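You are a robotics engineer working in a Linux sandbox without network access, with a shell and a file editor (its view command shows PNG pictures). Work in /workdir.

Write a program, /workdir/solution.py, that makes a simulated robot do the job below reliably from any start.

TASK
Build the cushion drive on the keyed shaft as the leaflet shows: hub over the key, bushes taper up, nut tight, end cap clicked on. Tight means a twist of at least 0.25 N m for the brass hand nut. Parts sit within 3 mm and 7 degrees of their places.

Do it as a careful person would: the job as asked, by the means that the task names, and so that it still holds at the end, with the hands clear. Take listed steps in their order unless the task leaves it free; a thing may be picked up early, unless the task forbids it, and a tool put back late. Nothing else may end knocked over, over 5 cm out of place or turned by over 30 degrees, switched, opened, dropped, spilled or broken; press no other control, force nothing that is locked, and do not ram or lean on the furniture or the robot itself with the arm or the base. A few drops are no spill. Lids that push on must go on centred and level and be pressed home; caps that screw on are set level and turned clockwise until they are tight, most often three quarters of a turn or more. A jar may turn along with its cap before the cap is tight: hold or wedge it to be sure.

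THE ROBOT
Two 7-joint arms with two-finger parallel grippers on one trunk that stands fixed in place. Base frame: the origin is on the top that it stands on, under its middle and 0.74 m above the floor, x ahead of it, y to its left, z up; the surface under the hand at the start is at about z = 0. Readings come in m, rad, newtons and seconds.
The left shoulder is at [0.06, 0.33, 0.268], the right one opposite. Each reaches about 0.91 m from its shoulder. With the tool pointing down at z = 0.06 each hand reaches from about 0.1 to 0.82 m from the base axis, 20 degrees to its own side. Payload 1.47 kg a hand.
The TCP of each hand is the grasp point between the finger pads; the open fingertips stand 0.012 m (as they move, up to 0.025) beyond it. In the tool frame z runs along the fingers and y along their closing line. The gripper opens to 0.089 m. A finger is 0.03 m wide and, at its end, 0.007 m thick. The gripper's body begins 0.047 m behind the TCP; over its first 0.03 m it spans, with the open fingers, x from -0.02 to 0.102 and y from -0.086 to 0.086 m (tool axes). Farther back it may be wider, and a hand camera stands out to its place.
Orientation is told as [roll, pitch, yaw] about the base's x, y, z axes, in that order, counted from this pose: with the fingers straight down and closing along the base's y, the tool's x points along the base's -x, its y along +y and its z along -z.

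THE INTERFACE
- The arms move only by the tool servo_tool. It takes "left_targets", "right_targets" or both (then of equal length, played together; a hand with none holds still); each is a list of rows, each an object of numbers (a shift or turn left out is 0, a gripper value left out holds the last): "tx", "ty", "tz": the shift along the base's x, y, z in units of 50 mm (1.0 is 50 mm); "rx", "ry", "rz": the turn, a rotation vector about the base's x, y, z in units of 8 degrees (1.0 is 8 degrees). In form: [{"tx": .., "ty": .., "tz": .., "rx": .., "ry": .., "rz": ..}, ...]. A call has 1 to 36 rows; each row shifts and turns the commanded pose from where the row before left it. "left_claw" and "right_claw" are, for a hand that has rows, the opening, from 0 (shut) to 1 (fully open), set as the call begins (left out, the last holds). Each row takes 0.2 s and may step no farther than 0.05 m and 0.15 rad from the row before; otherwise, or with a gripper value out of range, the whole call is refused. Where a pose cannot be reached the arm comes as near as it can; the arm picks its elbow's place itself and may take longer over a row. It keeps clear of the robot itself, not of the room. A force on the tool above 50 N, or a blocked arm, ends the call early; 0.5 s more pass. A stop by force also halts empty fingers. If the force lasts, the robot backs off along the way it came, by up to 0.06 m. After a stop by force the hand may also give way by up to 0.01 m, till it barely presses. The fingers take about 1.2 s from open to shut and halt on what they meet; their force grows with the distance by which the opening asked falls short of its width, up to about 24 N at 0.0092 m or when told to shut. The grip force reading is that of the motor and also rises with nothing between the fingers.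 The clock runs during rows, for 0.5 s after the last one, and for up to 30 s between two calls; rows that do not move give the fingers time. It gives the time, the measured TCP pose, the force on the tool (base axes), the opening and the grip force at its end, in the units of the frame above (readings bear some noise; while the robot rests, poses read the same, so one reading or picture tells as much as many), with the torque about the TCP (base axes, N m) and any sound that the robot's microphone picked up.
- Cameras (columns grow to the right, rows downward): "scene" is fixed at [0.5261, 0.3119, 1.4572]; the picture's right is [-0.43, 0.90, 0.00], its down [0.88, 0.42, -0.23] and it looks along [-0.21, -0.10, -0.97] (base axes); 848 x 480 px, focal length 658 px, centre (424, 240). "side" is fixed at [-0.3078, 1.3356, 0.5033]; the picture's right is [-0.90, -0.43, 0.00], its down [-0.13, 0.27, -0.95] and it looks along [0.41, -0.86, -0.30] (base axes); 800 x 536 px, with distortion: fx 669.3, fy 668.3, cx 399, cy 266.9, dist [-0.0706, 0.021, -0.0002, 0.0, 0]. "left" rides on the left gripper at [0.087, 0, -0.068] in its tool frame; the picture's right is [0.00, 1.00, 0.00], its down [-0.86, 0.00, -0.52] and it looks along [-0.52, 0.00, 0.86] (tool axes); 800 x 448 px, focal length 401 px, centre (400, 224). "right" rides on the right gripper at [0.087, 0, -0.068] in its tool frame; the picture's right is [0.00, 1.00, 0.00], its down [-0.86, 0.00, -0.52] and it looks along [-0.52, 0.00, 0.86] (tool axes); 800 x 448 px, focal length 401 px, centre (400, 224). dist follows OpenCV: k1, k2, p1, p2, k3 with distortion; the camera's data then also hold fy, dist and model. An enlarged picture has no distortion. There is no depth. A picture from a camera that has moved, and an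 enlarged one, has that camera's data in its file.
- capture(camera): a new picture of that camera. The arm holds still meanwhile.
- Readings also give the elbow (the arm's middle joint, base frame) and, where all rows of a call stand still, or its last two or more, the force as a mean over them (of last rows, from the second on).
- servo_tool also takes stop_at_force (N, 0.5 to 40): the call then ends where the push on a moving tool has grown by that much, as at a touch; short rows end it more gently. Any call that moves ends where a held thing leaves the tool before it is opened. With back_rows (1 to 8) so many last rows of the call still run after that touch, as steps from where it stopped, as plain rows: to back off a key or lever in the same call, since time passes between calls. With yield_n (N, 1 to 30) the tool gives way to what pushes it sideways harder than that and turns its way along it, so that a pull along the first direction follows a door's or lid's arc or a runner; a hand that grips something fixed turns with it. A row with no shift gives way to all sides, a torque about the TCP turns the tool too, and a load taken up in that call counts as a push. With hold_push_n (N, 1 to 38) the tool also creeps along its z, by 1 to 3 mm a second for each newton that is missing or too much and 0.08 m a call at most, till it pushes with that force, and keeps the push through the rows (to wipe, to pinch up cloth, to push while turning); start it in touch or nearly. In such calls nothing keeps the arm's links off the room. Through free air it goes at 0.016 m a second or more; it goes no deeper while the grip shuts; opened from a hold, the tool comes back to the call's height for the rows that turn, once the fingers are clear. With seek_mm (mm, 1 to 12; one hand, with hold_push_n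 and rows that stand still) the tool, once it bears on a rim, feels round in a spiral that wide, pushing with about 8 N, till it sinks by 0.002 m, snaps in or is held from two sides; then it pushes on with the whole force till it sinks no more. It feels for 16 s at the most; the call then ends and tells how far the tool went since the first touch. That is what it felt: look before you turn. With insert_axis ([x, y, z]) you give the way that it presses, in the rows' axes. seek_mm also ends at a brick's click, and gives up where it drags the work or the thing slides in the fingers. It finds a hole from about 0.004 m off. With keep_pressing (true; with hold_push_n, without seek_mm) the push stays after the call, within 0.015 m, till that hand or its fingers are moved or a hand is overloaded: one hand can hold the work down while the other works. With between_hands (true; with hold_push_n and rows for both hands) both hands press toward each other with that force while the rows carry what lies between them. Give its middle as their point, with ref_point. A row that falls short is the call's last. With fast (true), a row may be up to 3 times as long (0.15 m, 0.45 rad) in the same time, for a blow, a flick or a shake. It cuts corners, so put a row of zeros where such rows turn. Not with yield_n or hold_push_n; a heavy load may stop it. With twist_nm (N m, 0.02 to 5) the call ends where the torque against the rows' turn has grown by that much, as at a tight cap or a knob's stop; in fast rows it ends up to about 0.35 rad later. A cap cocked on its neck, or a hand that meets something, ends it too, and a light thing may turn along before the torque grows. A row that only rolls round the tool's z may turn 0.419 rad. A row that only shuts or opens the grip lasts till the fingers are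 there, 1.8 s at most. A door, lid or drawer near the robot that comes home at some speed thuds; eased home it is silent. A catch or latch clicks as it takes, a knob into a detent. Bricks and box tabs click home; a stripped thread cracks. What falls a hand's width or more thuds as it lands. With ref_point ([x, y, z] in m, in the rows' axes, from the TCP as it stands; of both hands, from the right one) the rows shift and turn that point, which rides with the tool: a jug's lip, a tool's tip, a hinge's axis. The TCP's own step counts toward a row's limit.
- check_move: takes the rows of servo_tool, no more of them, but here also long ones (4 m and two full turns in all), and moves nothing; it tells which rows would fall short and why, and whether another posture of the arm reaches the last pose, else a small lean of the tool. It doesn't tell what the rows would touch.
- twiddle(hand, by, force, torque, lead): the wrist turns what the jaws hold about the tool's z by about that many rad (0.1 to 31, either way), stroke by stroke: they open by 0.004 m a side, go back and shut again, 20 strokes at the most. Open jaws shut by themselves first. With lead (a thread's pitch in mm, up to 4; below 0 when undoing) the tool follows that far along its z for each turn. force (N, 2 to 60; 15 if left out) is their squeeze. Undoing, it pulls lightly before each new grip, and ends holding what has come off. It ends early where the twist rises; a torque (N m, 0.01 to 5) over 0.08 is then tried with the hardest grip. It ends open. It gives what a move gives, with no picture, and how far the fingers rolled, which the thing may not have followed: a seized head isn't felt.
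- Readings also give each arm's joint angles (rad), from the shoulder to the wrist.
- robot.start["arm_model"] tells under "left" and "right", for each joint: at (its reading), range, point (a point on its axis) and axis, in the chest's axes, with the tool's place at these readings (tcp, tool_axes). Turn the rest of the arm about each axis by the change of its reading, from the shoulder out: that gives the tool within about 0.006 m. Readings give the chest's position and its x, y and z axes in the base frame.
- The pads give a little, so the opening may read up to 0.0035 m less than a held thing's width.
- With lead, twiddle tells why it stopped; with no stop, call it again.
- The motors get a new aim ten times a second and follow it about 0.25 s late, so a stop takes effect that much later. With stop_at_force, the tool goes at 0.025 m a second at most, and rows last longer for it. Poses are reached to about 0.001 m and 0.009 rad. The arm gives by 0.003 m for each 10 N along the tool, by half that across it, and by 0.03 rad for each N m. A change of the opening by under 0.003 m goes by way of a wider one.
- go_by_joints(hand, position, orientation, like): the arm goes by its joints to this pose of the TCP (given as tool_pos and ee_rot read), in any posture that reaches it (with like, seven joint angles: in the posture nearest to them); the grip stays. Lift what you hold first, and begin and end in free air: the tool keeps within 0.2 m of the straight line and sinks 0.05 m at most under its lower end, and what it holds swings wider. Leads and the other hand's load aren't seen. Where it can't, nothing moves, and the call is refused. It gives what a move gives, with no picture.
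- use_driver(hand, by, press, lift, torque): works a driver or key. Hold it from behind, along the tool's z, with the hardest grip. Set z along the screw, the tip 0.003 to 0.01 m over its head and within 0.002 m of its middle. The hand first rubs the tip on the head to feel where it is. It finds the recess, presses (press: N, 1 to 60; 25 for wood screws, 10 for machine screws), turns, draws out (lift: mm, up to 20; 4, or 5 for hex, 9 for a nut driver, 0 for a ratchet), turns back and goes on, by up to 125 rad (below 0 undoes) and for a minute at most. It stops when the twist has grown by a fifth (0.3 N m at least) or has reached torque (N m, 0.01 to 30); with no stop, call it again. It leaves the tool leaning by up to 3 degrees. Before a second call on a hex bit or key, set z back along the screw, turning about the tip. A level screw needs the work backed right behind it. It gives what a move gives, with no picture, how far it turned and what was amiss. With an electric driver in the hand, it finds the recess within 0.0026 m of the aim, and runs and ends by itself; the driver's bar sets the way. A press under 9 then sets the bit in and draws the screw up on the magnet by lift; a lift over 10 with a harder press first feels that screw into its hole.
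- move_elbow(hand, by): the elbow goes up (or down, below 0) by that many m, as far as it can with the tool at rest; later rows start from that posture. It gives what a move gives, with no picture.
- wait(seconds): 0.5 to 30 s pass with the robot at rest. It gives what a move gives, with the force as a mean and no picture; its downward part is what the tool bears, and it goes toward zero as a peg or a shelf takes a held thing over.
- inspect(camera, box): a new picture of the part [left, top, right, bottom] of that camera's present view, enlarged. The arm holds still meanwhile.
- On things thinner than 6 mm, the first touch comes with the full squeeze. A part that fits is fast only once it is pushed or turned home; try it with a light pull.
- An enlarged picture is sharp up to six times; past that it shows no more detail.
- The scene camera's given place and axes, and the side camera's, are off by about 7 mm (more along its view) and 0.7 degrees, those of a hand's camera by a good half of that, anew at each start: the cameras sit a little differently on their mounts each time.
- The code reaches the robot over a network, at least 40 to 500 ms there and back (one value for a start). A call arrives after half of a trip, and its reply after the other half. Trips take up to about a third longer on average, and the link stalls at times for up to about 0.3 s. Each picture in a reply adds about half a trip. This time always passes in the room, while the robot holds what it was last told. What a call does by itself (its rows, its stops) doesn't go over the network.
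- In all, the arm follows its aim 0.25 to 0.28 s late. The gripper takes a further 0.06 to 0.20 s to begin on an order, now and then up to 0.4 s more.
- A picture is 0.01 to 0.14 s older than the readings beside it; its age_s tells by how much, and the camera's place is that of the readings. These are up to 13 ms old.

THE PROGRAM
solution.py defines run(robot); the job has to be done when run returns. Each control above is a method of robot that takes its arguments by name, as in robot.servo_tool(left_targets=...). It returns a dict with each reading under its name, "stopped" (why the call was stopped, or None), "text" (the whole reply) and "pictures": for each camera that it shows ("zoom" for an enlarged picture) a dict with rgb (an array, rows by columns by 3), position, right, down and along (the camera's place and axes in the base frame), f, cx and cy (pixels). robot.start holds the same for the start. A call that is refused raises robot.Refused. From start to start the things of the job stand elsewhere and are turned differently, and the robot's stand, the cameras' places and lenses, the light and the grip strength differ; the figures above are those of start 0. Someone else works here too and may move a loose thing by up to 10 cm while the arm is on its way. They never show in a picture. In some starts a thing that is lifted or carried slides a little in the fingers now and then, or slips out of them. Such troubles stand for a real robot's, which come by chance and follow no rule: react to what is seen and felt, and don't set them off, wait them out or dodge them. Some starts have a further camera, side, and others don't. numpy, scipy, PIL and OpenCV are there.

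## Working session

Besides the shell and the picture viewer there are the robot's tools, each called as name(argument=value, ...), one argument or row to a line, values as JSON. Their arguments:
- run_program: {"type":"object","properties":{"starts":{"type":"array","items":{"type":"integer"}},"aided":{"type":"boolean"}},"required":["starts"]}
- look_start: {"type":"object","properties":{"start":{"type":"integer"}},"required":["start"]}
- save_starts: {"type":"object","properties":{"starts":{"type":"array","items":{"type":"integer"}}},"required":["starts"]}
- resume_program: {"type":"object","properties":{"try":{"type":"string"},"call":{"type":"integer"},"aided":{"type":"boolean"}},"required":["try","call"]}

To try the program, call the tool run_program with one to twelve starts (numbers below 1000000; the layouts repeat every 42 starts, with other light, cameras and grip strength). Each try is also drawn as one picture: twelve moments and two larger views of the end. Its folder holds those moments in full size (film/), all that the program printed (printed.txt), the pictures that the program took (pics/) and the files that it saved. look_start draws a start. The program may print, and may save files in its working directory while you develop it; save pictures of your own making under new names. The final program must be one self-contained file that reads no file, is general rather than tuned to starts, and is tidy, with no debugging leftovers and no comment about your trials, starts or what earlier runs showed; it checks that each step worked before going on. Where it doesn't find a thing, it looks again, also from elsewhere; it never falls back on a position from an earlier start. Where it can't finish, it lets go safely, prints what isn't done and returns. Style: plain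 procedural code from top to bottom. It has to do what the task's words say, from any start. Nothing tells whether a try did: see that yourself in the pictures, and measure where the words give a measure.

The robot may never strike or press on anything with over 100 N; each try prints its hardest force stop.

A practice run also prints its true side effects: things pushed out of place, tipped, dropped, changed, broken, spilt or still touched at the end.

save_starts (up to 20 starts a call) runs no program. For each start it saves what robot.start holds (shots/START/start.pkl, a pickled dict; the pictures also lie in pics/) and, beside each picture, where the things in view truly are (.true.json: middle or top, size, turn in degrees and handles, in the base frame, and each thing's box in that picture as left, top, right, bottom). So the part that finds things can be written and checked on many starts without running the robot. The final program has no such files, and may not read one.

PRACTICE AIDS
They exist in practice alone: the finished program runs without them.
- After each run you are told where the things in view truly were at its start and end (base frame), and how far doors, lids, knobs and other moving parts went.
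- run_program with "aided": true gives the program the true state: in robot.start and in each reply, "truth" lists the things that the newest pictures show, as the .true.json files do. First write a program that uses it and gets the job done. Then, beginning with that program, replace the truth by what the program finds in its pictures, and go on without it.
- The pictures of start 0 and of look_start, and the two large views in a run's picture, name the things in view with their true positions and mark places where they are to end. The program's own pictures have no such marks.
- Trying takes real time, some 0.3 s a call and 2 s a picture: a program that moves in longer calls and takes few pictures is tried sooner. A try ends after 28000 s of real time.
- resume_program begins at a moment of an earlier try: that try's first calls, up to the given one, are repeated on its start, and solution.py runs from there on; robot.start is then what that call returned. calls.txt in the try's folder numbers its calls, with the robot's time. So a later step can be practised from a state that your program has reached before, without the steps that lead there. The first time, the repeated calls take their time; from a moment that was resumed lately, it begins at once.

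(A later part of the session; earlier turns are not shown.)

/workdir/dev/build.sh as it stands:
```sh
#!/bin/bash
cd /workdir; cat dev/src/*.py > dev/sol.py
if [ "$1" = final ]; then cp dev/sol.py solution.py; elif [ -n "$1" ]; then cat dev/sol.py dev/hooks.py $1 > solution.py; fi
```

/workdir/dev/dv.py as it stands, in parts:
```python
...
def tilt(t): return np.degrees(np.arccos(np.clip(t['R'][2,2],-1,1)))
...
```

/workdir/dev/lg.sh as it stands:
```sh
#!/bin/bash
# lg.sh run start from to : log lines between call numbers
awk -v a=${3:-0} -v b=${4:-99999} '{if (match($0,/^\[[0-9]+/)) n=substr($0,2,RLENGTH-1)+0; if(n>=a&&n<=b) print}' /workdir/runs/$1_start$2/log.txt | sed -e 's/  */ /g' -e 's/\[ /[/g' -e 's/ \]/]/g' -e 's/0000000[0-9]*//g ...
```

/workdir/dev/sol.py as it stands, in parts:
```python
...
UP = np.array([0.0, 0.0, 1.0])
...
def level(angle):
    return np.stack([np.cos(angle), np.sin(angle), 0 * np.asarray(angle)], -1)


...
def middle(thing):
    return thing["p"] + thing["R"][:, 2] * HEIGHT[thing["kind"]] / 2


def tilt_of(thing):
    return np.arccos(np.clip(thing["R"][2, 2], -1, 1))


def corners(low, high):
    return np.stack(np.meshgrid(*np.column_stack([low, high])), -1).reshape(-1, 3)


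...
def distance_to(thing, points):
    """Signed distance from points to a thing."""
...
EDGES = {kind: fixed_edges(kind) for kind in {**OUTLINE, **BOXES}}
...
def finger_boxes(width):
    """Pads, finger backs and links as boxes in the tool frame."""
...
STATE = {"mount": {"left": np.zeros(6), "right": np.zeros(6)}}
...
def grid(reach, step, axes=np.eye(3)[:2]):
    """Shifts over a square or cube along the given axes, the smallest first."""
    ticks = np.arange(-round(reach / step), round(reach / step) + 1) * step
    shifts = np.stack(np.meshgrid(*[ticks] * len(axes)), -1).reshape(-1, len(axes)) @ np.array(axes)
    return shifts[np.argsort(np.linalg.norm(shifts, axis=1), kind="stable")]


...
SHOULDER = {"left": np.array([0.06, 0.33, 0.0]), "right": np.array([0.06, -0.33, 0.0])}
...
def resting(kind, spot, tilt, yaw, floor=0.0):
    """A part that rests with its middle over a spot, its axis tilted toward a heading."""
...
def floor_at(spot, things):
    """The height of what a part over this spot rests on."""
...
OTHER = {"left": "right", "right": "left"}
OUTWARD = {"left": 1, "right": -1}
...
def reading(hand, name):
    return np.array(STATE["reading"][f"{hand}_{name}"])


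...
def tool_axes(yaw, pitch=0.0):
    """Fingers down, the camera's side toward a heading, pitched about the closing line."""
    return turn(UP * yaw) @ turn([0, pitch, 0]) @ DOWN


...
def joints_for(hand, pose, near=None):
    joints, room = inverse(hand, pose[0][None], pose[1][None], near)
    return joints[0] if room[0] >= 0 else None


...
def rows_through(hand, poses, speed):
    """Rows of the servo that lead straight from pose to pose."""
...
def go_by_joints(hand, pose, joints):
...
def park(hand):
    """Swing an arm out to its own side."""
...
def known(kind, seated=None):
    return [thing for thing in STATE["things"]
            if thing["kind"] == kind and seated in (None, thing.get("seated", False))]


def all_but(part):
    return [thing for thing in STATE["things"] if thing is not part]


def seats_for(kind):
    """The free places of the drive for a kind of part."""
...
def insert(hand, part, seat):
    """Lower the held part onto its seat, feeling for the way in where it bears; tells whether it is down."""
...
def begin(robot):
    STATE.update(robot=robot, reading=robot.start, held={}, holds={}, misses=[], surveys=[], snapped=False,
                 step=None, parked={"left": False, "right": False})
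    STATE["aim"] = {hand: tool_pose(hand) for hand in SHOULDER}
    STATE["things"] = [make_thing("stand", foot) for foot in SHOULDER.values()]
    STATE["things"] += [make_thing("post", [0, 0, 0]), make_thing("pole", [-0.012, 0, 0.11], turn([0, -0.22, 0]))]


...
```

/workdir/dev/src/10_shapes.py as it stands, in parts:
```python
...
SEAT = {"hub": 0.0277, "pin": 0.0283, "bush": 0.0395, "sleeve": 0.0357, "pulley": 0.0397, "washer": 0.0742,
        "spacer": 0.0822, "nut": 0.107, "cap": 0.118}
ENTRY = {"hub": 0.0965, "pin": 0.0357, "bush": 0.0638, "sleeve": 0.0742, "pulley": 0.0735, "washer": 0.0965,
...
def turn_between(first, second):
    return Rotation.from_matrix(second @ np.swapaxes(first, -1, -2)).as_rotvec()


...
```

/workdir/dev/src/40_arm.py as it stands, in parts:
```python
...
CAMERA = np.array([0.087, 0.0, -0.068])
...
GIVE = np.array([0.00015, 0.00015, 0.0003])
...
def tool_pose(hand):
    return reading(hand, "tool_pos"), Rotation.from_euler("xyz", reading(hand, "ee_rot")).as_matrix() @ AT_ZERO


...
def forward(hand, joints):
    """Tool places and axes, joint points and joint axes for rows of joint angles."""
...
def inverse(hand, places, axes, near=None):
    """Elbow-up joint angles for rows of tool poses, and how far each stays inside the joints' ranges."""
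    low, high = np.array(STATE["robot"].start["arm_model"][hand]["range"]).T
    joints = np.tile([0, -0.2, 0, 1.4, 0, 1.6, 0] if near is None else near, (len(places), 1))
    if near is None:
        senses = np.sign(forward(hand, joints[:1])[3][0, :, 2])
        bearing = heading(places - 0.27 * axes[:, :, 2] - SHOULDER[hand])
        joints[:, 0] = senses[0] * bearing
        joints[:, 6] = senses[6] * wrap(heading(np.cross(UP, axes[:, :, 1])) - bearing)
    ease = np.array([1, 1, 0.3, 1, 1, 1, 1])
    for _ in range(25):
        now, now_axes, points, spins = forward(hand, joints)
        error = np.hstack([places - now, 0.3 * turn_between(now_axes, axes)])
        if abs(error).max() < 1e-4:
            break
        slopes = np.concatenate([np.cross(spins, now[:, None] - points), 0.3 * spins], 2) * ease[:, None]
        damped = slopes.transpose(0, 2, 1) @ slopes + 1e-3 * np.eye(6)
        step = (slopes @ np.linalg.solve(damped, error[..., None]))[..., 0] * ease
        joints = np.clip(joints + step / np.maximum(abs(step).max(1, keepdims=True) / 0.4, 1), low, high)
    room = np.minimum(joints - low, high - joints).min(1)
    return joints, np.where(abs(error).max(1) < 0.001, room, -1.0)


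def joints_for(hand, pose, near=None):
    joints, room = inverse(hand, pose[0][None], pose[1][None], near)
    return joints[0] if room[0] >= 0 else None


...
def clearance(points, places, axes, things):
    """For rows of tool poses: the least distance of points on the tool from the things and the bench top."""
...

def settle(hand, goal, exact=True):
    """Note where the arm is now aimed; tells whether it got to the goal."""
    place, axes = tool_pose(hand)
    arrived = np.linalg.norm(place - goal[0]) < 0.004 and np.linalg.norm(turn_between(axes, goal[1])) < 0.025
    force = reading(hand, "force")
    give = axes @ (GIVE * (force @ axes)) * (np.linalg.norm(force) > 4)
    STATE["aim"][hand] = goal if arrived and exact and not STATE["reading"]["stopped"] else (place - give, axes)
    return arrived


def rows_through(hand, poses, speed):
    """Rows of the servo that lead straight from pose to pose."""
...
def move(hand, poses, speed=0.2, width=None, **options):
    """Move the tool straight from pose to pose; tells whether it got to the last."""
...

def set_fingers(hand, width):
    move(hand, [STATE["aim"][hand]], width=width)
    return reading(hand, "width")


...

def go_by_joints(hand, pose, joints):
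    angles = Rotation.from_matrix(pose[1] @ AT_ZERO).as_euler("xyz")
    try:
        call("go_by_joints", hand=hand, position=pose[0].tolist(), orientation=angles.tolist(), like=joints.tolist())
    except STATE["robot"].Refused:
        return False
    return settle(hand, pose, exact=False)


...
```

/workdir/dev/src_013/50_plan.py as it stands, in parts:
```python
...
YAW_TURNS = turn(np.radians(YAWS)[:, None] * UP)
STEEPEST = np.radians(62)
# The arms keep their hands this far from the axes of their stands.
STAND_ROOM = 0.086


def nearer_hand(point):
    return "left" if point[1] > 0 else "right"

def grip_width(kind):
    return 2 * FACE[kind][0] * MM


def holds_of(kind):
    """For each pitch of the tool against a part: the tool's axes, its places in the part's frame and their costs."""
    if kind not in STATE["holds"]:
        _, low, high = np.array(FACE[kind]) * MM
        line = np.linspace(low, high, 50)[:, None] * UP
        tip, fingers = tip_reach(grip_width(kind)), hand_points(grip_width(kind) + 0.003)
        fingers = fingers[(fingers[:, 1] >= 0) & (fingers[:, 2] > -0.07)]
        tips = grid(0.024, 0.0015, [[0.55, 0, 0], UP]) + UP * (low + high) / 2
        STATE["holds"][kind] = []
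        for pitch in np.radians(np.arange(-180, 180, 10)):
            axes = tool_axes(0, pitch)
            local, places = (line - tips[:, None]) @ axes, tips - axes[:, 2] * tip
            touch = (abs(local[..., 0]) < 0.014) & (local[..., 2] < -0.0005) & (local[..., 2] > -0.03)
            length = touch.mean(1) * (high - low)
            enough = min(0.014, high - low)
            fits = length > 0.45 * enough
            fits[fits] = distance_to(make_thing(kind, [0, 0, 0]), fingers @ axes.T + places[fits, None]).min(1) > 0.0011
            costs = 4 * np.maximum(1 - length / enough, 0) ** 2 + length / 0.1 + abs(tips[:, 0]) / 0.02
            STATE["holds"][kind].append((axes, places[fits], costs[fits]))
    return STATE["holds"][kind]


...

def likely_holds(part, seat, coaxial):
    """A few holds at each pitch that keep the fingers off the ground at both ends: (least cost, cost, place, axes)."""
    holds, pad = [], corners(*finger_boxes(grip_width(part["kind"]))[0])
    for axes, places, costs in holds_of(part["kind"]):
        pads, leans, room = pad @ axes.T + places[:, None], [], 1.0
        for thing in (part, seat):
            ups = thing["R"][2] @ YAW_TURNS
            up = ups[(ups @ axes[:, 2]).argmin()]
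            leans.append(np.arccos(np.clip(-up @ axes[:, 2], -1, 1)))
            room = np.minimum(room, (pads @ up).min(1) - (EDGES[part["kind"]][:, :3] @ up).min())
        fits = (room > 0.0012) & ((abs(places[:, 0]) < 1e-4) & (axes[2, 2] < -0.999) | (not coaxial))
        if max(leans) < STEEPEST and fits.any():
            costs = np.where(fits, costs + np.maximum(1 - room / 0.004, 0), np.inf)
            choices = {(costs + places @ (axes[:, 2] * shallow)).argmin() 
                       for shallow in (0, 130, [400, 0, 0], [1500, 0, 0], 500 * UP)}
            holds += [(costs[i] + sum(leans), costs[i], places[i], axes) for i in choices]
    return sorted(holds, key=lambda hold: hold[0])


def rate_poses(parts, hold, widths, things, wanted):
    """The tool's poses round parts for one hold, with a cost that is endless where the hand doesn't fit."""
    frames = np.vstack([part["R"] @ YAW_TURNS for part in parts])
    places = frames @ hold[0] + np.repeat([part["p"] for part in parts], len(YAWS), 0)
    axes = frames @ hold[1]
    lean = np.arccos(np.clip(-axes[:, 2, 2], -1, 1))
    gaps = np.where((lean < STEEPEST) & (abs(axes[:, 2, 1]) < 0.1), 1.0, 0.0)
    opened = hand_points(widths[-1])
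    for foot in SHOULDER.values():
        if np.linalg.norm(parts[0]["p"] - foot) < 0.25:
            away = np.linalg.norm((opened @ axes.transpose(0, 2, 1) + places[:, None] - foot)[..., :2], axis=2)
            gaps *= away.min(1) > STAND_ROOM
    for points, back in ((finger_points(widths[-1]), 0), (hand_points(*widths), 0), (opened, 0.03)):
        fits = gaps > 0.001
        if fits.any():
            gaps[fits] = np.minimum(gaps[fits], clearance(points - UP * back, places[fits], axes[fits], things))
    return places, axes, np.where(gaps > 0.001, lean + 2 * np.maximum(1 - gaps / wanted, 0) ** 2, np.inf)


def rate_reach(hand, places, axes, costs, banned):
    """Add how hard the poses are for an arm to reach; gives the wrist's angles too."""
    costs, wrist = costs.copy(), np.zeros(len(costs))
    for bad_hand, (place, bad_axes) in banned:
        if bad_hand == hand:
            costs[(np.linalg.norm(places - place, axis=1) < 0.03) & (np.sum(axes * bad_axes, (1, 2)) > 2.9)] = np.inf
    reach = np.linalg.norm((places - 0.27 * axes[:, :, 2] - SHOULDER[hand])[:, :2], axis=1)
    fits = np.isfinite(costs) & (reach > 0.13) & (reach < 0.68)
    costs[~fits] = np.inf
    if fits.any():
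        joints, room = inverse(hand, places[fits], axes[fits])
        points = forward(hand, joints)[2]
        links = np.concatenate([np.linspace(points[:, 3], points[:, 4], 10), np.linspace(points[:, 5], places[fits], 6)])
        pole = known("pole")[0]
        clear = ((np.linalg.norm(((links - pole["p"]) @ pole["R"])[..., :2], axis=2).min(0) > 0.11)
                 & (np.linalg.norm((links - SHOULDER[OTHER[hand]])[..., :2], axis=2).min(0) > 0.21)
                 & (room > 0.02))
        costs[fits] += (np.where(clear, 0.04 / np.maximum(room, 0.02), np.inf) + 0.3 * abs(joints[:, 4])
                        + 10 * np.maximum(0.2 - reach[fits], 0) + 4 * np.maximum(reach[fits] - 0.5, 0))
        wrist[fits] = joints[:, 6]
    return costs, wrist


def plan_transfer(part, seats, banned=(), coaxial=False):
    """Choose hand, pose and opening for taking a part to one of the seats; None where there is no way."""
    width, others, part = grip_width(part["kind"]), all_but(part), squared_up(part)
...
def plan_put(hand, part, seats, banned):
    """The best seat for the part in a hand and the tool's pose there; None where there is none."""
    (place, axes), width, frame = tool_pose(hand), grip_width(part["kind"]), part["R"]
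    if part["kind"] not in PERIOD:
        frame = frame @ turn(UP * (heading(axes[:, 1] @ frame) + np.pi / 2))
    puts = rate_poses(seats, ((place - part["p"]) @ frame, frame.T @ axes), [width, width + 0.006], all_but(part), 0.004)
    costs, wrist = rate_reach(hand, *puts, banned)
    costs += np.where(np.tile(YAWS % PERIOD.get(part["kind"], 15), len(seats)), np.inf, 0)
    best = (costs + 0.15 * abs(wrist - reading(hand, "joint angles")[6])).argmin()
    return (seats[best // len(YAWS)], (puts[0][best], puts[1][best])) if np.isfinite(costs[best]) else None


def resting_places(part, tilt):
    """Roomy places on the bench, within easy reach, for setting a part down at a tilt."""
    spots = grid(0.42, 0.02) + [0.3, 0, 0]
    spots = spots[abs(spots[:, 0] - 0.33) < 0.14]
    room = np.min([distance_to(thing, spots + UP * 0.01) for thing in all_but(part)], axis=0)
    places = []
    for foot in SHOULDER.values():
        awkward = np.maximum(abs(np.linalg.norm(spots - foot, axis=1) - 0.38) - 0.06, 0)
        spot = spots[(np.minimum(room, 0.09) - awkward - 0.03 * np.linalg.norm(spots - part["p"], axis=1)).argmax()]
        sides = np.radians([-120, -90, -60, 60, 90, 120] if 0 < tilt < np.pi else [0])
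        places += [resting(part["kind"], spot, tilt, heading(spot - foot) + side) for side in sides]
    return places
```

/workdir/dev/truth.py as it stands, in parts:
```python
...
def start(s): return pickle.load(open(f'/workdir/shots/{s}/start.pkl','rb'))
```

View /workdir/dev/t.png

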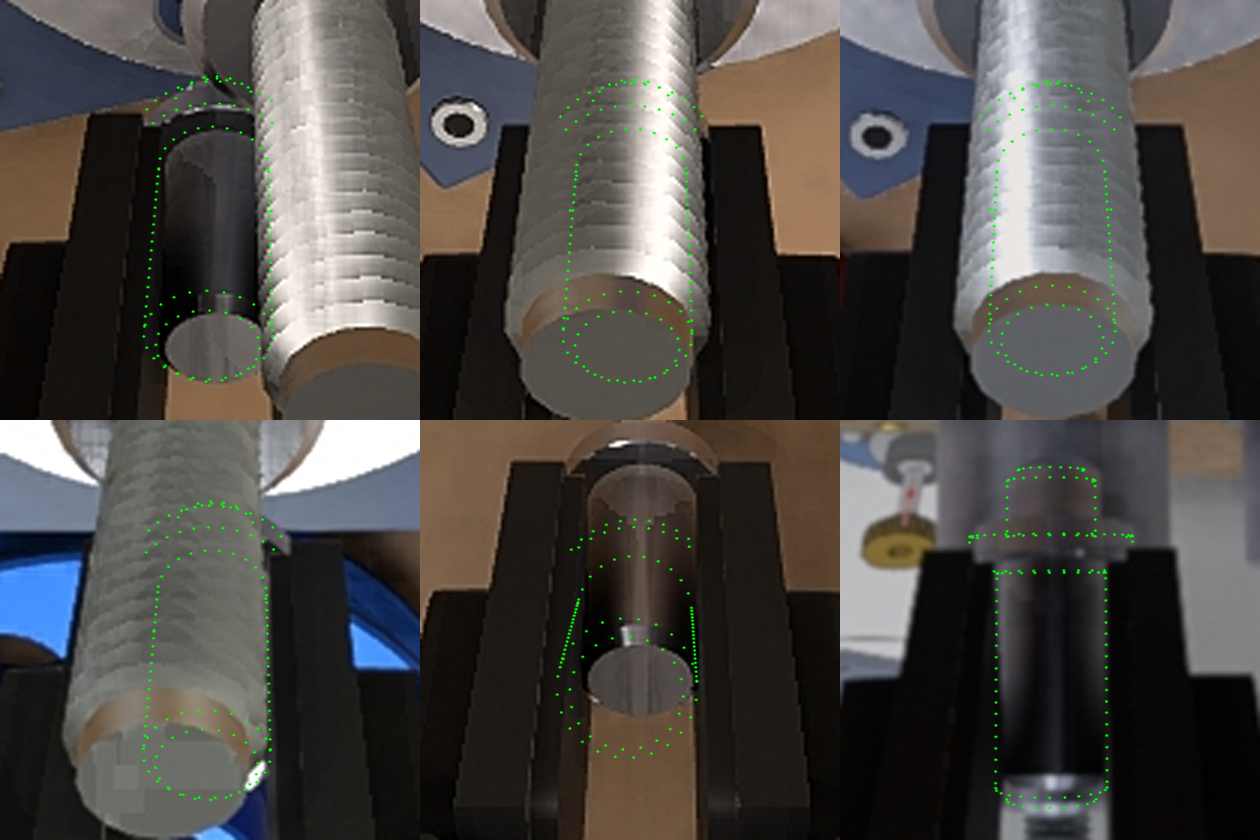

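```bash
cd /workdir/dev; cat > p_park.py <<'E'
def run(robot):
    begin(robot)
    for hand in ("left", "right"):
        other = OTHER[hand]; s = OUTWARD[other]
        park(hand)
        for bearing, dist, z in ((90, 0.44, 0.42), (90, 0.56, 0.42), (110, 0.56, 0.42), (90, 0.64, 0.36)):
            b = np.radians(bearing) * s; pose = (SHOULDER[other] + level(b) * dist + UP * z, tool_axes(b))
            ok = go_by_joints(other, pose, joints_for(other, pose))
            base = (np.array([0.36, 0.05 * s, 0.25]), tool_axes(np.radians(45 * s))); go_by_joints(hand, base, joints_for(hand, base))
            row = []
            for z in (0.06, 0.19, 0.25):
                for y in (0.2, 0.25, 0.29):
                    x = None
                    for xx in np.arange(0.18, 0.4, 0.02):
                        rows = rows_through(hand, [(np.array([0.4, y * s, z]), base[1]), (np.array([xx, y * s, z]), base[1])], 0.2)
                        t = robot.check_move(**{hand + "_targets": rows})["text"]
                        if "meet" not in t: x = round(float(xx), 2); break
                    row.append(x)
            print(hand, bearing, dist, ok, reading(other, "elbow"), row)
E
./build.sh /workdir/dev/p_park.py
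```

```text
(no output)
```

run_program(
  starts=[68],
)

```text
start 68: the program crashed; ended at 25 s after 67 calls; force stops 0; side effects: none; picture: runs/019_start68/film.png
truly, at the start (base frame, m): small steel hub middle [0.137, -0.083, 0.023], turned 153.0 degrees; drive pin middle [0.341, 0.102, 0.018], turned -150.0 degrees; red rubber bush middle [0.103, -0.451, 0.011], turned -130.0 degrees; drive pin middle [0.307, -0.119, 0.018], turned 107.0 degrees; red rubber bush middle [0.429, -0.338, 0.011], turned 119.0 degrees; drive pin middle [0.427, 0.14, 0.018], turned -81.0 degrees; red rubber bush middle [0.183, -0.529, 0.011], turned 115.0 degrees; drive pin middle [0.533, -0.076, 0.018], turned -131.0 degrees; red rubber bush middle [0.367, -0.476, 0.011], turned 111.0 degrees; drive pin middle [0.166, -0.194, 0.018], turned 166.0 degrees; red rubber bush middle [0.383, -0.368, 0.011], turned -142.0 degrees; drive pin middle [0.348, -0.044, 0.018], turned -123.0 degrees; red rubber bush middle [0.266, -0.589, 0.011], turned -119.0 degrees; bronze bearing sleeve middle [0.276, 0.117, 0.019], turned -115.0 degrees; blue pulley middle [0.245, -0.416, 0.016], turned -7.0 degrees; thick steel washer middle [0.442, -0.63, 0.004], turned 37.0 degrees
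truly, at the end (base frame, m): small steel hub middle [0.137, -0.083, 0.023], turned 153.0 degrees; drive pin middle [0.341, 0.102, 0.018], turned -150.0 degrees; red rubber bush middle [0.103, -0.451, 0.011], turned -130.0 degrees; drive pin middle [0.307, -0.119, 0.018], turned 107.0 degrees; red rubber bush middle [0.429, -0.338, 0.011], turned 119.0 degrees; drive pin middle [0.427, 0.14, 0.018], turned -81.0 degrees; red rubber bush middle [0.183, -0.529, 0.011], turned 115.0 degrees; drive pin middle [0.533, -0.076, 0.018], turned -131.0 degrees; red rubber bush middle [0.367, -0.476, 0.011], turned 111.0 degrees; drive pin middle [0.166, -0.194, 0.018], turned 166.0 degrees; red rubber bush middle [0.383, -0.368, 0.011], turned -142.0 degrees; drive pin middle [0.348, -0.044, 0.018], turned -123.0 degrees; red rubber bush middle [0.266, -0.589, 0.011], turned -119.0 degrees; bronze bearing sleeve middle [0.276, 0.117, 0.019], turned -115.0 degrees; blue pulley middle [0.245, -0.416, 0.016], turned -7.0 degrees; thick steel washer middle [0.442, -0.63, 0.004], turned 37.0 degrees
left 90 0.44 True [ 0.0559 -0.3592  0.5641] [0.18, 0.2, 0.24, 0.18, 0.26, 0.18, 0.18, 0.28, 0.18]
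left 90 0.56 True [ 0.0626 -0.4957  0.5158] [0.18, 0.22, 0.24, 0.18, 0.26, 0.18, 0.18, 0.26, 0.18]
left 110 0.56 True [ 0.004  -0.4871  0.5145] [0.18, 0.2, 0.22, 0.18, 0.24, 0.18, 0.18, 0.2, 0.18]
Traceback (most recent call last):
  File "solution.py", line 1695, in run
    ok = go_by_joints(other, pose, joints_for(other, pose))
  File "solution.py", line 1641, in go_by_joints
    ok = _gbj(hand, pose, joints); _report("gbj", hand, pose, ok, "dq %.2f" % abs(reading(hand, "joint angles") - joints).max()); return ok
  File "solution.py", line 897, in go_by_joints
    call("go_by_joints", hand=hand, position=pose[0].tolist(), orientation=angles.tolist(), like=joints.tolist())
                                                                                                 ^^^^^^^^^^^^^
AttributeError: 'NoneType' object has no attribute 'tolist'
```

```bash
cd /workdir/dev; for s in 68 62; do n=$(grep "CHECKPOINT cap" ../runs/017_start$s/log.txt | head -1 | sed 's/\[\([0-9]*\).*/\1/'); W=170 ./lg.sh 017 $s $((n+12)) | grep -v "look\|plan_\|gbj" | head -24; echo; done; W=170 ./lg.sh 017 42 70 92 | grep -A12 measure_seat | head -16
```

```text
[568 1136] <measure_held 0.2s> True shift(tool) [-0.77 0.53 -0.] turn [-0. -0. 0.] cap [298.4 -250.6 139.7] tilt 0.2 hd 109 yaw -54.4 m 0.40 None
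[568 1136] <measure_seat 0.0s> moved [0. 0. 0.]
[569 1138] move right [0.306 -0.25 0.161] ok err [-0.5 0.3 0.6] [-3. -1. 0.] F [0.3 0.3 0.1] w 0.0188 {'saf': 8}
[570 1139] move right [0.306 -0.25 0.161] ok err [-0.8 0.4 -0.6] [-3. -1. 0.] F [-0.4 -0.2 0.9] w 0.0188 {'saf': 8}
[571 1140] servo_tool stopped: stopped in row 1 (right hand): the force on the tool changed by as much as was asked []
[571 1140] move right [0.306 -0.25 0.145] SHORT err [-0.6 0.6 10.9] [-3. -1. 0.] F [0. -0.2 -0.1] w 0.0188 {'saf': 8}
[572 1150] servo_tool stopped: stopped in row 1 (right hand): it sank and bears again, or is held from two sides [('the right tool went since the first touch', [-0.0008, 
[572 1150] move right [0.306 -0.249 0.156] SHORT err [-1.1 0.5 -6.1] [-11. -11. -7.] F [-0.8 -2.7 4.2] w 0.0188 {'hold_push_n': 12, 'seek_mm': 2, 'insert_axis': [0, 0, -1
[573 1156] servo_tool stopped: stopped in row 1 (right hand): it sank and bears again, or is held from two sides [('the right tool went since the first touch', [0.0001, -
[573 1156] move right [0.304 -0.248 0.149] ok err [-0.1 -2.2 0.3] [21. 0. 4.] F [-1. 0.8 2.2] w 0.0188 {'hold_push_n': 12, 'seek_mm': 4, 'insert_axis': [0, 0, -1]}
[573 1156] <insert 0.0s> True off seat [-1. -0.7 1.4]
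[574 1158] move right [0.304 -0.251 0.149] ok err [-0.1 -0.2 -0.4] [0. 0. 0.] F [-0.1 -0.2 -0.3] w 0.0247 {'width': 0.025}
[575 1159] move right [0.304 -0.251 0.224] ok err [0.7 0.5 -1.] [0. -2. 0.] F [1. 0.7 0.4] w 0.0247 {'speed': 0.1}
[577 1160] <check_seated 0.2s> True cap [298.7 -250.9 118.] tilt 0.0 hd -110 yaw -0.0 m 0.58 None
[579 1163] move right [0.3 -0.25 0.182] ok err [-1.4 0.2 0.7] [-1. 2. 2.] F [0.1 -0.1 0.] w 0.054 {'width': 0.054}
[581 1165] <measure_height 0.1s> cap 120.6
[582 1166] move right [0.3 -0.25 0.182] ok err [-1.4 0.2 0.6] [-3. 1. 2.] F [-0.2 -0.2 0.] w 0.0 {'width': 0}
[583 1169] servo_tool stopped: stopped in row 1 (right hand): the force on the tool changed by as much as was asked [('heard', 'snap')]
[583 1169] move right [0.3 -0.25 0.147] SHORT err [-0.5 0.6 14.3] [-1. 2. 2.] F [-1.4 0.4 3.2] w 0.0 {'saf': 10}
[584 1170] move right [0.299 -0.25 0.191] ok err [-0.8 0.7 -0.2] [-1. -3. 0.] F [-0.4 0.1 1.] w 0.0 {'speed': 0.05}
[585 1171] move right [0.298 -0.249 0.21] ok err [0.1 -0.4 -0.2] [0. 0. 0.] F [0.5 -0.5 0.8] w 0.0 
[587 1177] move right [0.06 -0.77 0.42] ok err [-0.3 0. 0.] [0. 0. 1.] F [0.3 -0.4 -0.2] w 0.0888 {'width': 0.089}

[534 974] move left [0.405 0.349 0.081] ok err [0.7 0.2 -0.3] [-1. 5. 2.] F [-0.2 -0.4 -0.2] w 0.0187 {'speed': 0.1}
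[535 980] move left [0.25 0.101 0.169] ok err [0.8 -0.3 -0.] [-3. 4. 6.] F [0. 0. 0.2] w 0.0187 {'speed': 0.15}
[537 981] <measure_held 0.2s> True shift(tool) [0.09 -0.15 0.] turn [-0. 0. 0.] cap [251.3 100.3 140.4] tilt 0.3 hd 30 yaw -48.0 m 0.47 None
[537 981] <measure_seat 0.0s> moved [0. 0. 0.]
[538 982] move left [0.25 0.101 0.161] ok err [0.2 -0.2 -0.3] [-3. 4. 0.] F [-0.3 -0.3 -0.4] w 0.0187 {'saf': 8}
[539 983] servo_tool stopped: stopped in row 1 (left hand): the force on the tool changed by as much as was asked [('heard', 'snap')]
[539 983] move left [0.25 0.101 0.144] SHORT err [0.1 -0.1 4.4] [-1. 5. 0.] F [-2.4 1.1 -0.2] w 0.0187 {'saf': 8}
[539 983] <insert 0.0s> True off seat [-0.1 -0.1 1.7]
[540 984] move left [0.25 0.101 0.148] ok err [0.1 -0.3 0.9] [-0. 0. 9.] F [0.1 0.4 1.1] w 0.0253 {'width': 0.025}
[541 986] move left [0.25 0.101 0.223] ok err [-0.5 0.3 2.3] [-2. -1. 9.] F [-1. 0.9 0.3] w 0.0253 {'speed': 0.1}
[543 987] <check_seated 0.2s> True cap [250. 101.1 118.] tilt 0.0 hd -124 yaw -0.0 m 0.63 None
[545 993] move left [0.06 0.77 0.42] ok err [-2. -0.1 0.] [-1. -0. 4.] F [0.1 0.1 0.6] w 0.0887 {'width': 0.089}

[76 142] <measure_seat 0.0s> moved [0. 0. 0.]
[77 143] move left [0.307 0.146 0.188] ok err [-0.6 -0.5 -0.8] [1. -3. 2.] F [-0.7 -0.4 -6.5] w 0.0341 {'speed': 0.05}
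[78 145] move left [0.307 0.146 0.155] ok err [-0.9 0.3 0.] [1. -3. 2.] F [1. 0.4 -6.2] w 0.0341 {'saf': 8}
[79 146] move left [0.308 0.145 0.155] ok err [-0.7 -0.3 0.3] [1. -3. 2.] F [0.2 -0.2 -6.7] w 0.0341 {'saf': 8}
[80 147] move left [0.308 0.146 0.155] ok err [-1. 0.3 -0.9] [1. -3. 2.] F [-0.4 0.1 -6.2] w 0.0341 {'saf': 8}
[81 148] move left [0.308 0.145 0.155] ok err [-0.7 -0.3 -0.6] [1. -3. 2.] F [-0.1 -0.3 -6.1] w 0.0341 {'saf': 8}
[82 151] servo_tool stopped: stopped in row 2 (left hand): the force on the tool changed by as much as was asked []
[82 151] move left [0.308 0.145 0.08] SHORT err [-0.7 0.4 6.1] [0. -4. 1.] F [0.7 -0.5 -6.1] w 0.0341 {'saf': 8}
[83 168] servo_tool stopped: [('the left tool went since the first touch', [-0.0001, -0.0004, -0.0012])]
[83 168] move left [0.308 0.146 0.088] ok err [-0.2 -0.4 -2.9] [2. 2. -18.] F [2.4 2. 0.4] w 0.0341 {'hold_push_n': 12, 'seek_mm': 2, 'insert_axis': [0, 0, -1]}
[84 172] servo_tool stopped: stopped in row 1 (left hand): it sank and bears again, or is held from two sides [('the left tool went since the first touch', [0.0002, 0.000
[84 172] move left [0.307 0.145 0.085] ok err [0.2 0.2 -0.2] [-4. 7. -9.] F [0.4 -2.1 -5.7] w 0.0341 {'hold_push_n': 12, 'seek_mm': 4, 'insert_axis': [0, 0, -1]}
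[84 172] <insert 0.0s> False off seat [0.1 -0.1 2.3]
--
[88 178] <measure_seat 0.0s> moved [0. 0. 0.]
[89 180] move left [0.308 0.145 0.19] ok err [0.6 -0.7 -1.4] [-1. -2. 2.] F [0.7 -0.5 -6.5] w 0.0341 {'speed': 0.05}
```

```bash
cd /workdir/dev; cp -r src src_017; cat > /tmp/ed.py <<'E'
import re
def sub(f, a, b, n=1):
    p='/workdir/dev/src/'+f; s=open(p).read(); assert s.count(a)==n, (f, a, s.count(a)); open(p,'w').write(s.replace(a,b))
def func(f, name, new):
    p='/workdir/dev/src/'+f; s=open(p).read()
    m=re.search(r'^def %s\(.*?(?=^\n\n\S|\Z)' % name, s, re.S|re.M); assert m, name
    rest=s[m.end():]
    open(p,'w').write(s[:m.start()]+(new.strip('\n')+'\n' if new else '')+(rest if new else rest.lstrip('\n')))
E
cp /tmp/ed.py ed.py; cat > /tmp/e1.py <<'E'
import sys; sys.path.insert(0,'/workdir/dev')
from ed import *
sub('10_shapes.py','"cap": 0.118}','"cap": 0.120}')
# arm
sub('40_arm.py','''joints = np.clip(joints + step / np.maximum(abs(step).max(1, keepdims=True) / 0.4, 1), low, high)''',
 '''step /= np.maximum(abs(step).max(1, keepdims=True) / 0.4, 1)
        joints = np.clip(joints + step, low - 0.2, high + 0.2)''')
sub('40_arm.py','''return joints[0] if room[0] >= 0 else None''','''return joints[0] if room[0] > (0 if near is None else -1) else None''')
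func('40_arm.py','settle','''
def settle(hand, goal, exact=True):
    """Note where the arm is now aimed; tells whether it got to the goal without a stop."""
    place, axes = tool_pose(hand)
    arrived = (np.linalg.norm(place - goal[0]) < 0.008 and np.linalg.norm(turn_between(axes, goal[1])) < 0.035
               and not STATE["reading"]["stopped"])
    force = reading(hand, "force")
    give = axes @ (GIVE * (force @ axes)) * (np.linalg.norm(force) > 4)
    STATE["aim"][hand] = goal if arrived and exact else (place - give, axes)
    return arrived
''')
sub('40_arm.py','''def set_fingers(''','''def ease_to(hand, goal, tolerance, point=0 * UP):
    """Go gently to a pose, aiming off till a point of the tool is in place; tells whether nothing was in the way."""
    aim = goal
    for _ in range(4):
        if not move(hand, [aim], stop_at_force=7):
            return False
        place, axes = tool_pose(hand)
        miss = goal[0] - place + (goal[1] - axes) @ point
        if np.linalg.norm(miss * [1, 1, 0.5]) < tolerance:
            break
        aim = (aim[0] + miss, aim[1])
    return True


def set_fingers(''')
sub('40_arm.py','''def go_by_joints(''','''def lowered(way, points, things, margin):
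    """A way let down toward the bench wherever nothing stands under it."""
    places, axes = map(np.array, zip(*way))
    heights, free = places[:, 2].copy(), np.r_[False, np.ones(len(way) - 2, bool), False]
    for drop in np.arange(0.01, 0.2, 0.01):
        sunk = places - UP * drop
        free &= (clearance(points, sunk, axes, things) > margin) & (clearance(points, sunk, axes, []) > 0.035)
        heights[free] = sunk[free, 2]
    heights = ndimage.maximum_filter1d(heights, 3)
    heights = (heights - 0.03 * abs(np.subtract.outer(*[np.arange(len(way))] * 2))).max(1)
    return list(zip(places * [1, 1, 0] + UP * np.minimum(heights, places[:, 2])[:, None], axes))


def go_by_joints(''')
E
python3 /tmp/e1.py; grep -n "STATE\[\"aim\"\]" src/*.py | wc -l
```

```text
10
```

```bash
cd /workdir/dev; cat > /tmp/e2.py <<'E'
import sys; sys.path.insert(0,'/workdir/dev')
from ed import *
sub('40_arm.py','clearance(points, sunk, axes, []) > 0.035','clearance(points, sunk, axes, []) > 0.04')
# plan
func('50_plan.py','likely_holds','''
def likely_holds(part, seat, coaxial):
    """A few holds at each pitch that keep the fingers off the ground at both ends: (least cost, cost, place, axes)."""
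    holds, pad = [], corners(*finger_boxes(grip_width(part["kind"]))[0])
    for axes, places, costs in holds_of(part["kind"]):
        pads, leans, room = pad @ axes.T + places[:, None], [], 1.0
        for thing in (part, seat):
            ups = thing["R"][2] @ YAW_TURNS
            up = ups[(ups @ axes[:, 2]).argmin()]
            leans.append(np.arccos(np.clip(-up @ axes[:, 2], -1, 1)))
            lowest = (EDGES[part["kind"]][:, :3] @ up).min()
            under = np.clip(thing["p"][2] + lowest - floor_at(middle(thing), all_but(part)), 0, DROP)
            room = np.minimum(room, (pads @ up).min(1) - lowest + under)
        fits = (room > 0.0012) & ((abs(places[:, 0]) < 1e-4) & (axes[2, 2] < -0.999) | (not coaxial))
        if max(leans) < STEEPEST and fits.any():
            costs = np.where(fits, costs + np.maximum(1 - room / 0.004, 0), np.inf)
            choices = {(costs + places @ (axes[:, 2] * shallow)).argmin()
                       for shallow in (0, 130, [400, 0, 0], [1500, 0, 0], 500 * UP)}
            holds += [(costs[i] + sum(leans), costs[i], places[i], axes) for i in choices]
    return sorted(holds, key=lambda hold: hold[0])
''')
sub('50_plan.py','''STAND_ROOM = 0.086
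''','''STAND_ROOM = 0.086
# A squat part that has to be turned over is let go this far over the bench, to make room for the fingers.
DROP = 0.005
SIGHT_LINE = np.linspace(CAMERA, [0.025, 0, -0.005], 12)
''')
sub('50_plan.py','fits = length > 0.45 * enough','fits = length > 0.3 * enough')
sub('50_plan.py','''    return places, axes, np.where(gaps > 0.001, lean + 2 * np.maximum(1 - gaps / wanted, 0) ** 2, np.inf)''',
'''    hidden = clearance(SIGHT_LINE, places, axes, known("shaft")) < 0.012
    return places, axes, np.where(gaps > 0.001, lean + hidden + 2 * np.maximum(1 - gaps / wanted, 0) ** 2, np.inf)''')
func('50_plan.py','rate_reach','''
def rate_reach(hand, places, axes, costs, banned):
    """Add how hard the poses are for an arm to reach; gives the wrist's angles too."""
    costs, wrist = costs.copy(), np.zeros(len(costs))
    for bad_hand, (place, bad_axes) in banned:
        if bad_hand == hand:
            costs[(np.linalg.norm(places - place, axis=1) < 0.03) & (np.sum(axes * bad_axes, (1, 2)) > 2.9)] = np.inf
    reach = np.linalg.norm((places - 0.27 * axes[:, :, 2] - SHOULDER[hand])[:, :2], axis=1)
    fits = np.isfinite(costs) & (reach > 0.13) & (reach < 0.68)
    costs[~fits] = np.inf
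    if fits.any():
        places, axes, reach = places[fits], axes[fits], reach[fits]
        joints, room = inverse(hand, places, axes)
        points, pole = forward(hand, joints)[2], known("pole")[0]
        links = np.vstack([np.linspace(points[:, 3], points[:, 4], 10), np.linspace(points[:, 5], places, 6)])
        from_pole = np.linalg.norm(((links - pole["p"]) @ pole["R"])[..., :2], axis=2).min(0)
        links = np.vstack([links, [places + axes @ CAMERA / 2]])
        from_other = np.linalg.norm((links - SHOULDER[OTHER[hand]])[..., :2], axis=2).min(0)
        costs[fits] += (np.where((from_pole > 0.11) & (from_other > 0.21) & (room > 0.02), 0, np.inf)
                        + 0.04 / np.maximum(room, 0.02) + 0.3 * abs(joints[:, 4]) + abs(reach - 0.3) / 2
                        + 10 * np.maximum(0.2 - reach, 0) + 4 * np.maximum(reach - 0.5, 0)
                        + 10 * np.maximum(0.26 - from_other, 0))
        wrist[fits] = joints[:, 6]
    return costs, wrist
''')
sub('50_plan.py','''    puts = rate_poses(seats, ((place - part["p"]) @ frame, frame.T @ axes), [width, width + 0.006], all_but(part), 0.004)
''','''    hold = (place - part["p"]) @ frame, frame.T @ axes
    puts = rate_poses(seats, hold, [width, width + 0.006], all_but(part), 0.004)
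''')
func('50_plan.py','resting_places','''
def resting_places(part, tilt):
    """Roomy places on the bench, within easy reach of one arm or both, for setting a part down at a tilt."""
    spots = grid(0.52, 0.02) + [0.3, 0, 0]
    spots = spots[abs(spots[:, 0] - 0.32) < 0.17]
    room = np.min([distance_to(thing, spots + UP * 0.01) for thing in all_but(part)], axis=0)
    worth = np.minimum(room, 0.09) - 0.03 * np.linalg.norm(spots - part["p"], axis=1)
    awkward = [np.maximum(abs(np.linalg.norm(spots - foot, axis=1) - 0.39) - 0.08, 0) for foot in SHOULDER.values()]
    drop = DROP * (part["kind"] != "pin" and abs(tilt - tilt_of(part)) > 0.5)
    yaws = np.radians(np.arange(0, 360, 45 if 0 < tilt < np.pi else 360))
    return [resting(part["kind"], spots[best], tilt, yaw, drop) for yaw in yaws
            for best in {(worth - penalty).argmax() for penalty in (*awkward, sum(awkward))}]


def lying_tilt(kind):
    return np.radians(97 if kind == "pin" else 90)


def plan_to_drive(part, banned=()):
    return plan_transfer(part, seats_for(part["kind"]), banned, part["kind"] == "nut")


def plan_to_bench(part, tilt, onward, banned=()):
    """A plan to set a part down at a tilt, at a place from which it is among the easiest to take onward."""
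    places = resting_places(part, tilt)
    if not plan_transfer(part, places, banned):
        return None
    things, STATE["things"] = STATE["things"], all_but(part)
    plans = [onward({**place, "p": place["p"] - UP * bounds_floor(place)}) for place in places]
    STATE["things"], costs = things, np.array([plan["cost"] if plan else np.inf for plan in plans])
    for limit in (costs.min() + 0.8, np.inf):
        good = [place for place, cost in zip(places, costs) if cost < limit]
        plan = good and plan_transfer(part, good, banned)
        if plan:
            return plan
    return None
''')
E
python3 /tmp/e2.py
```

```text
(no output)
```

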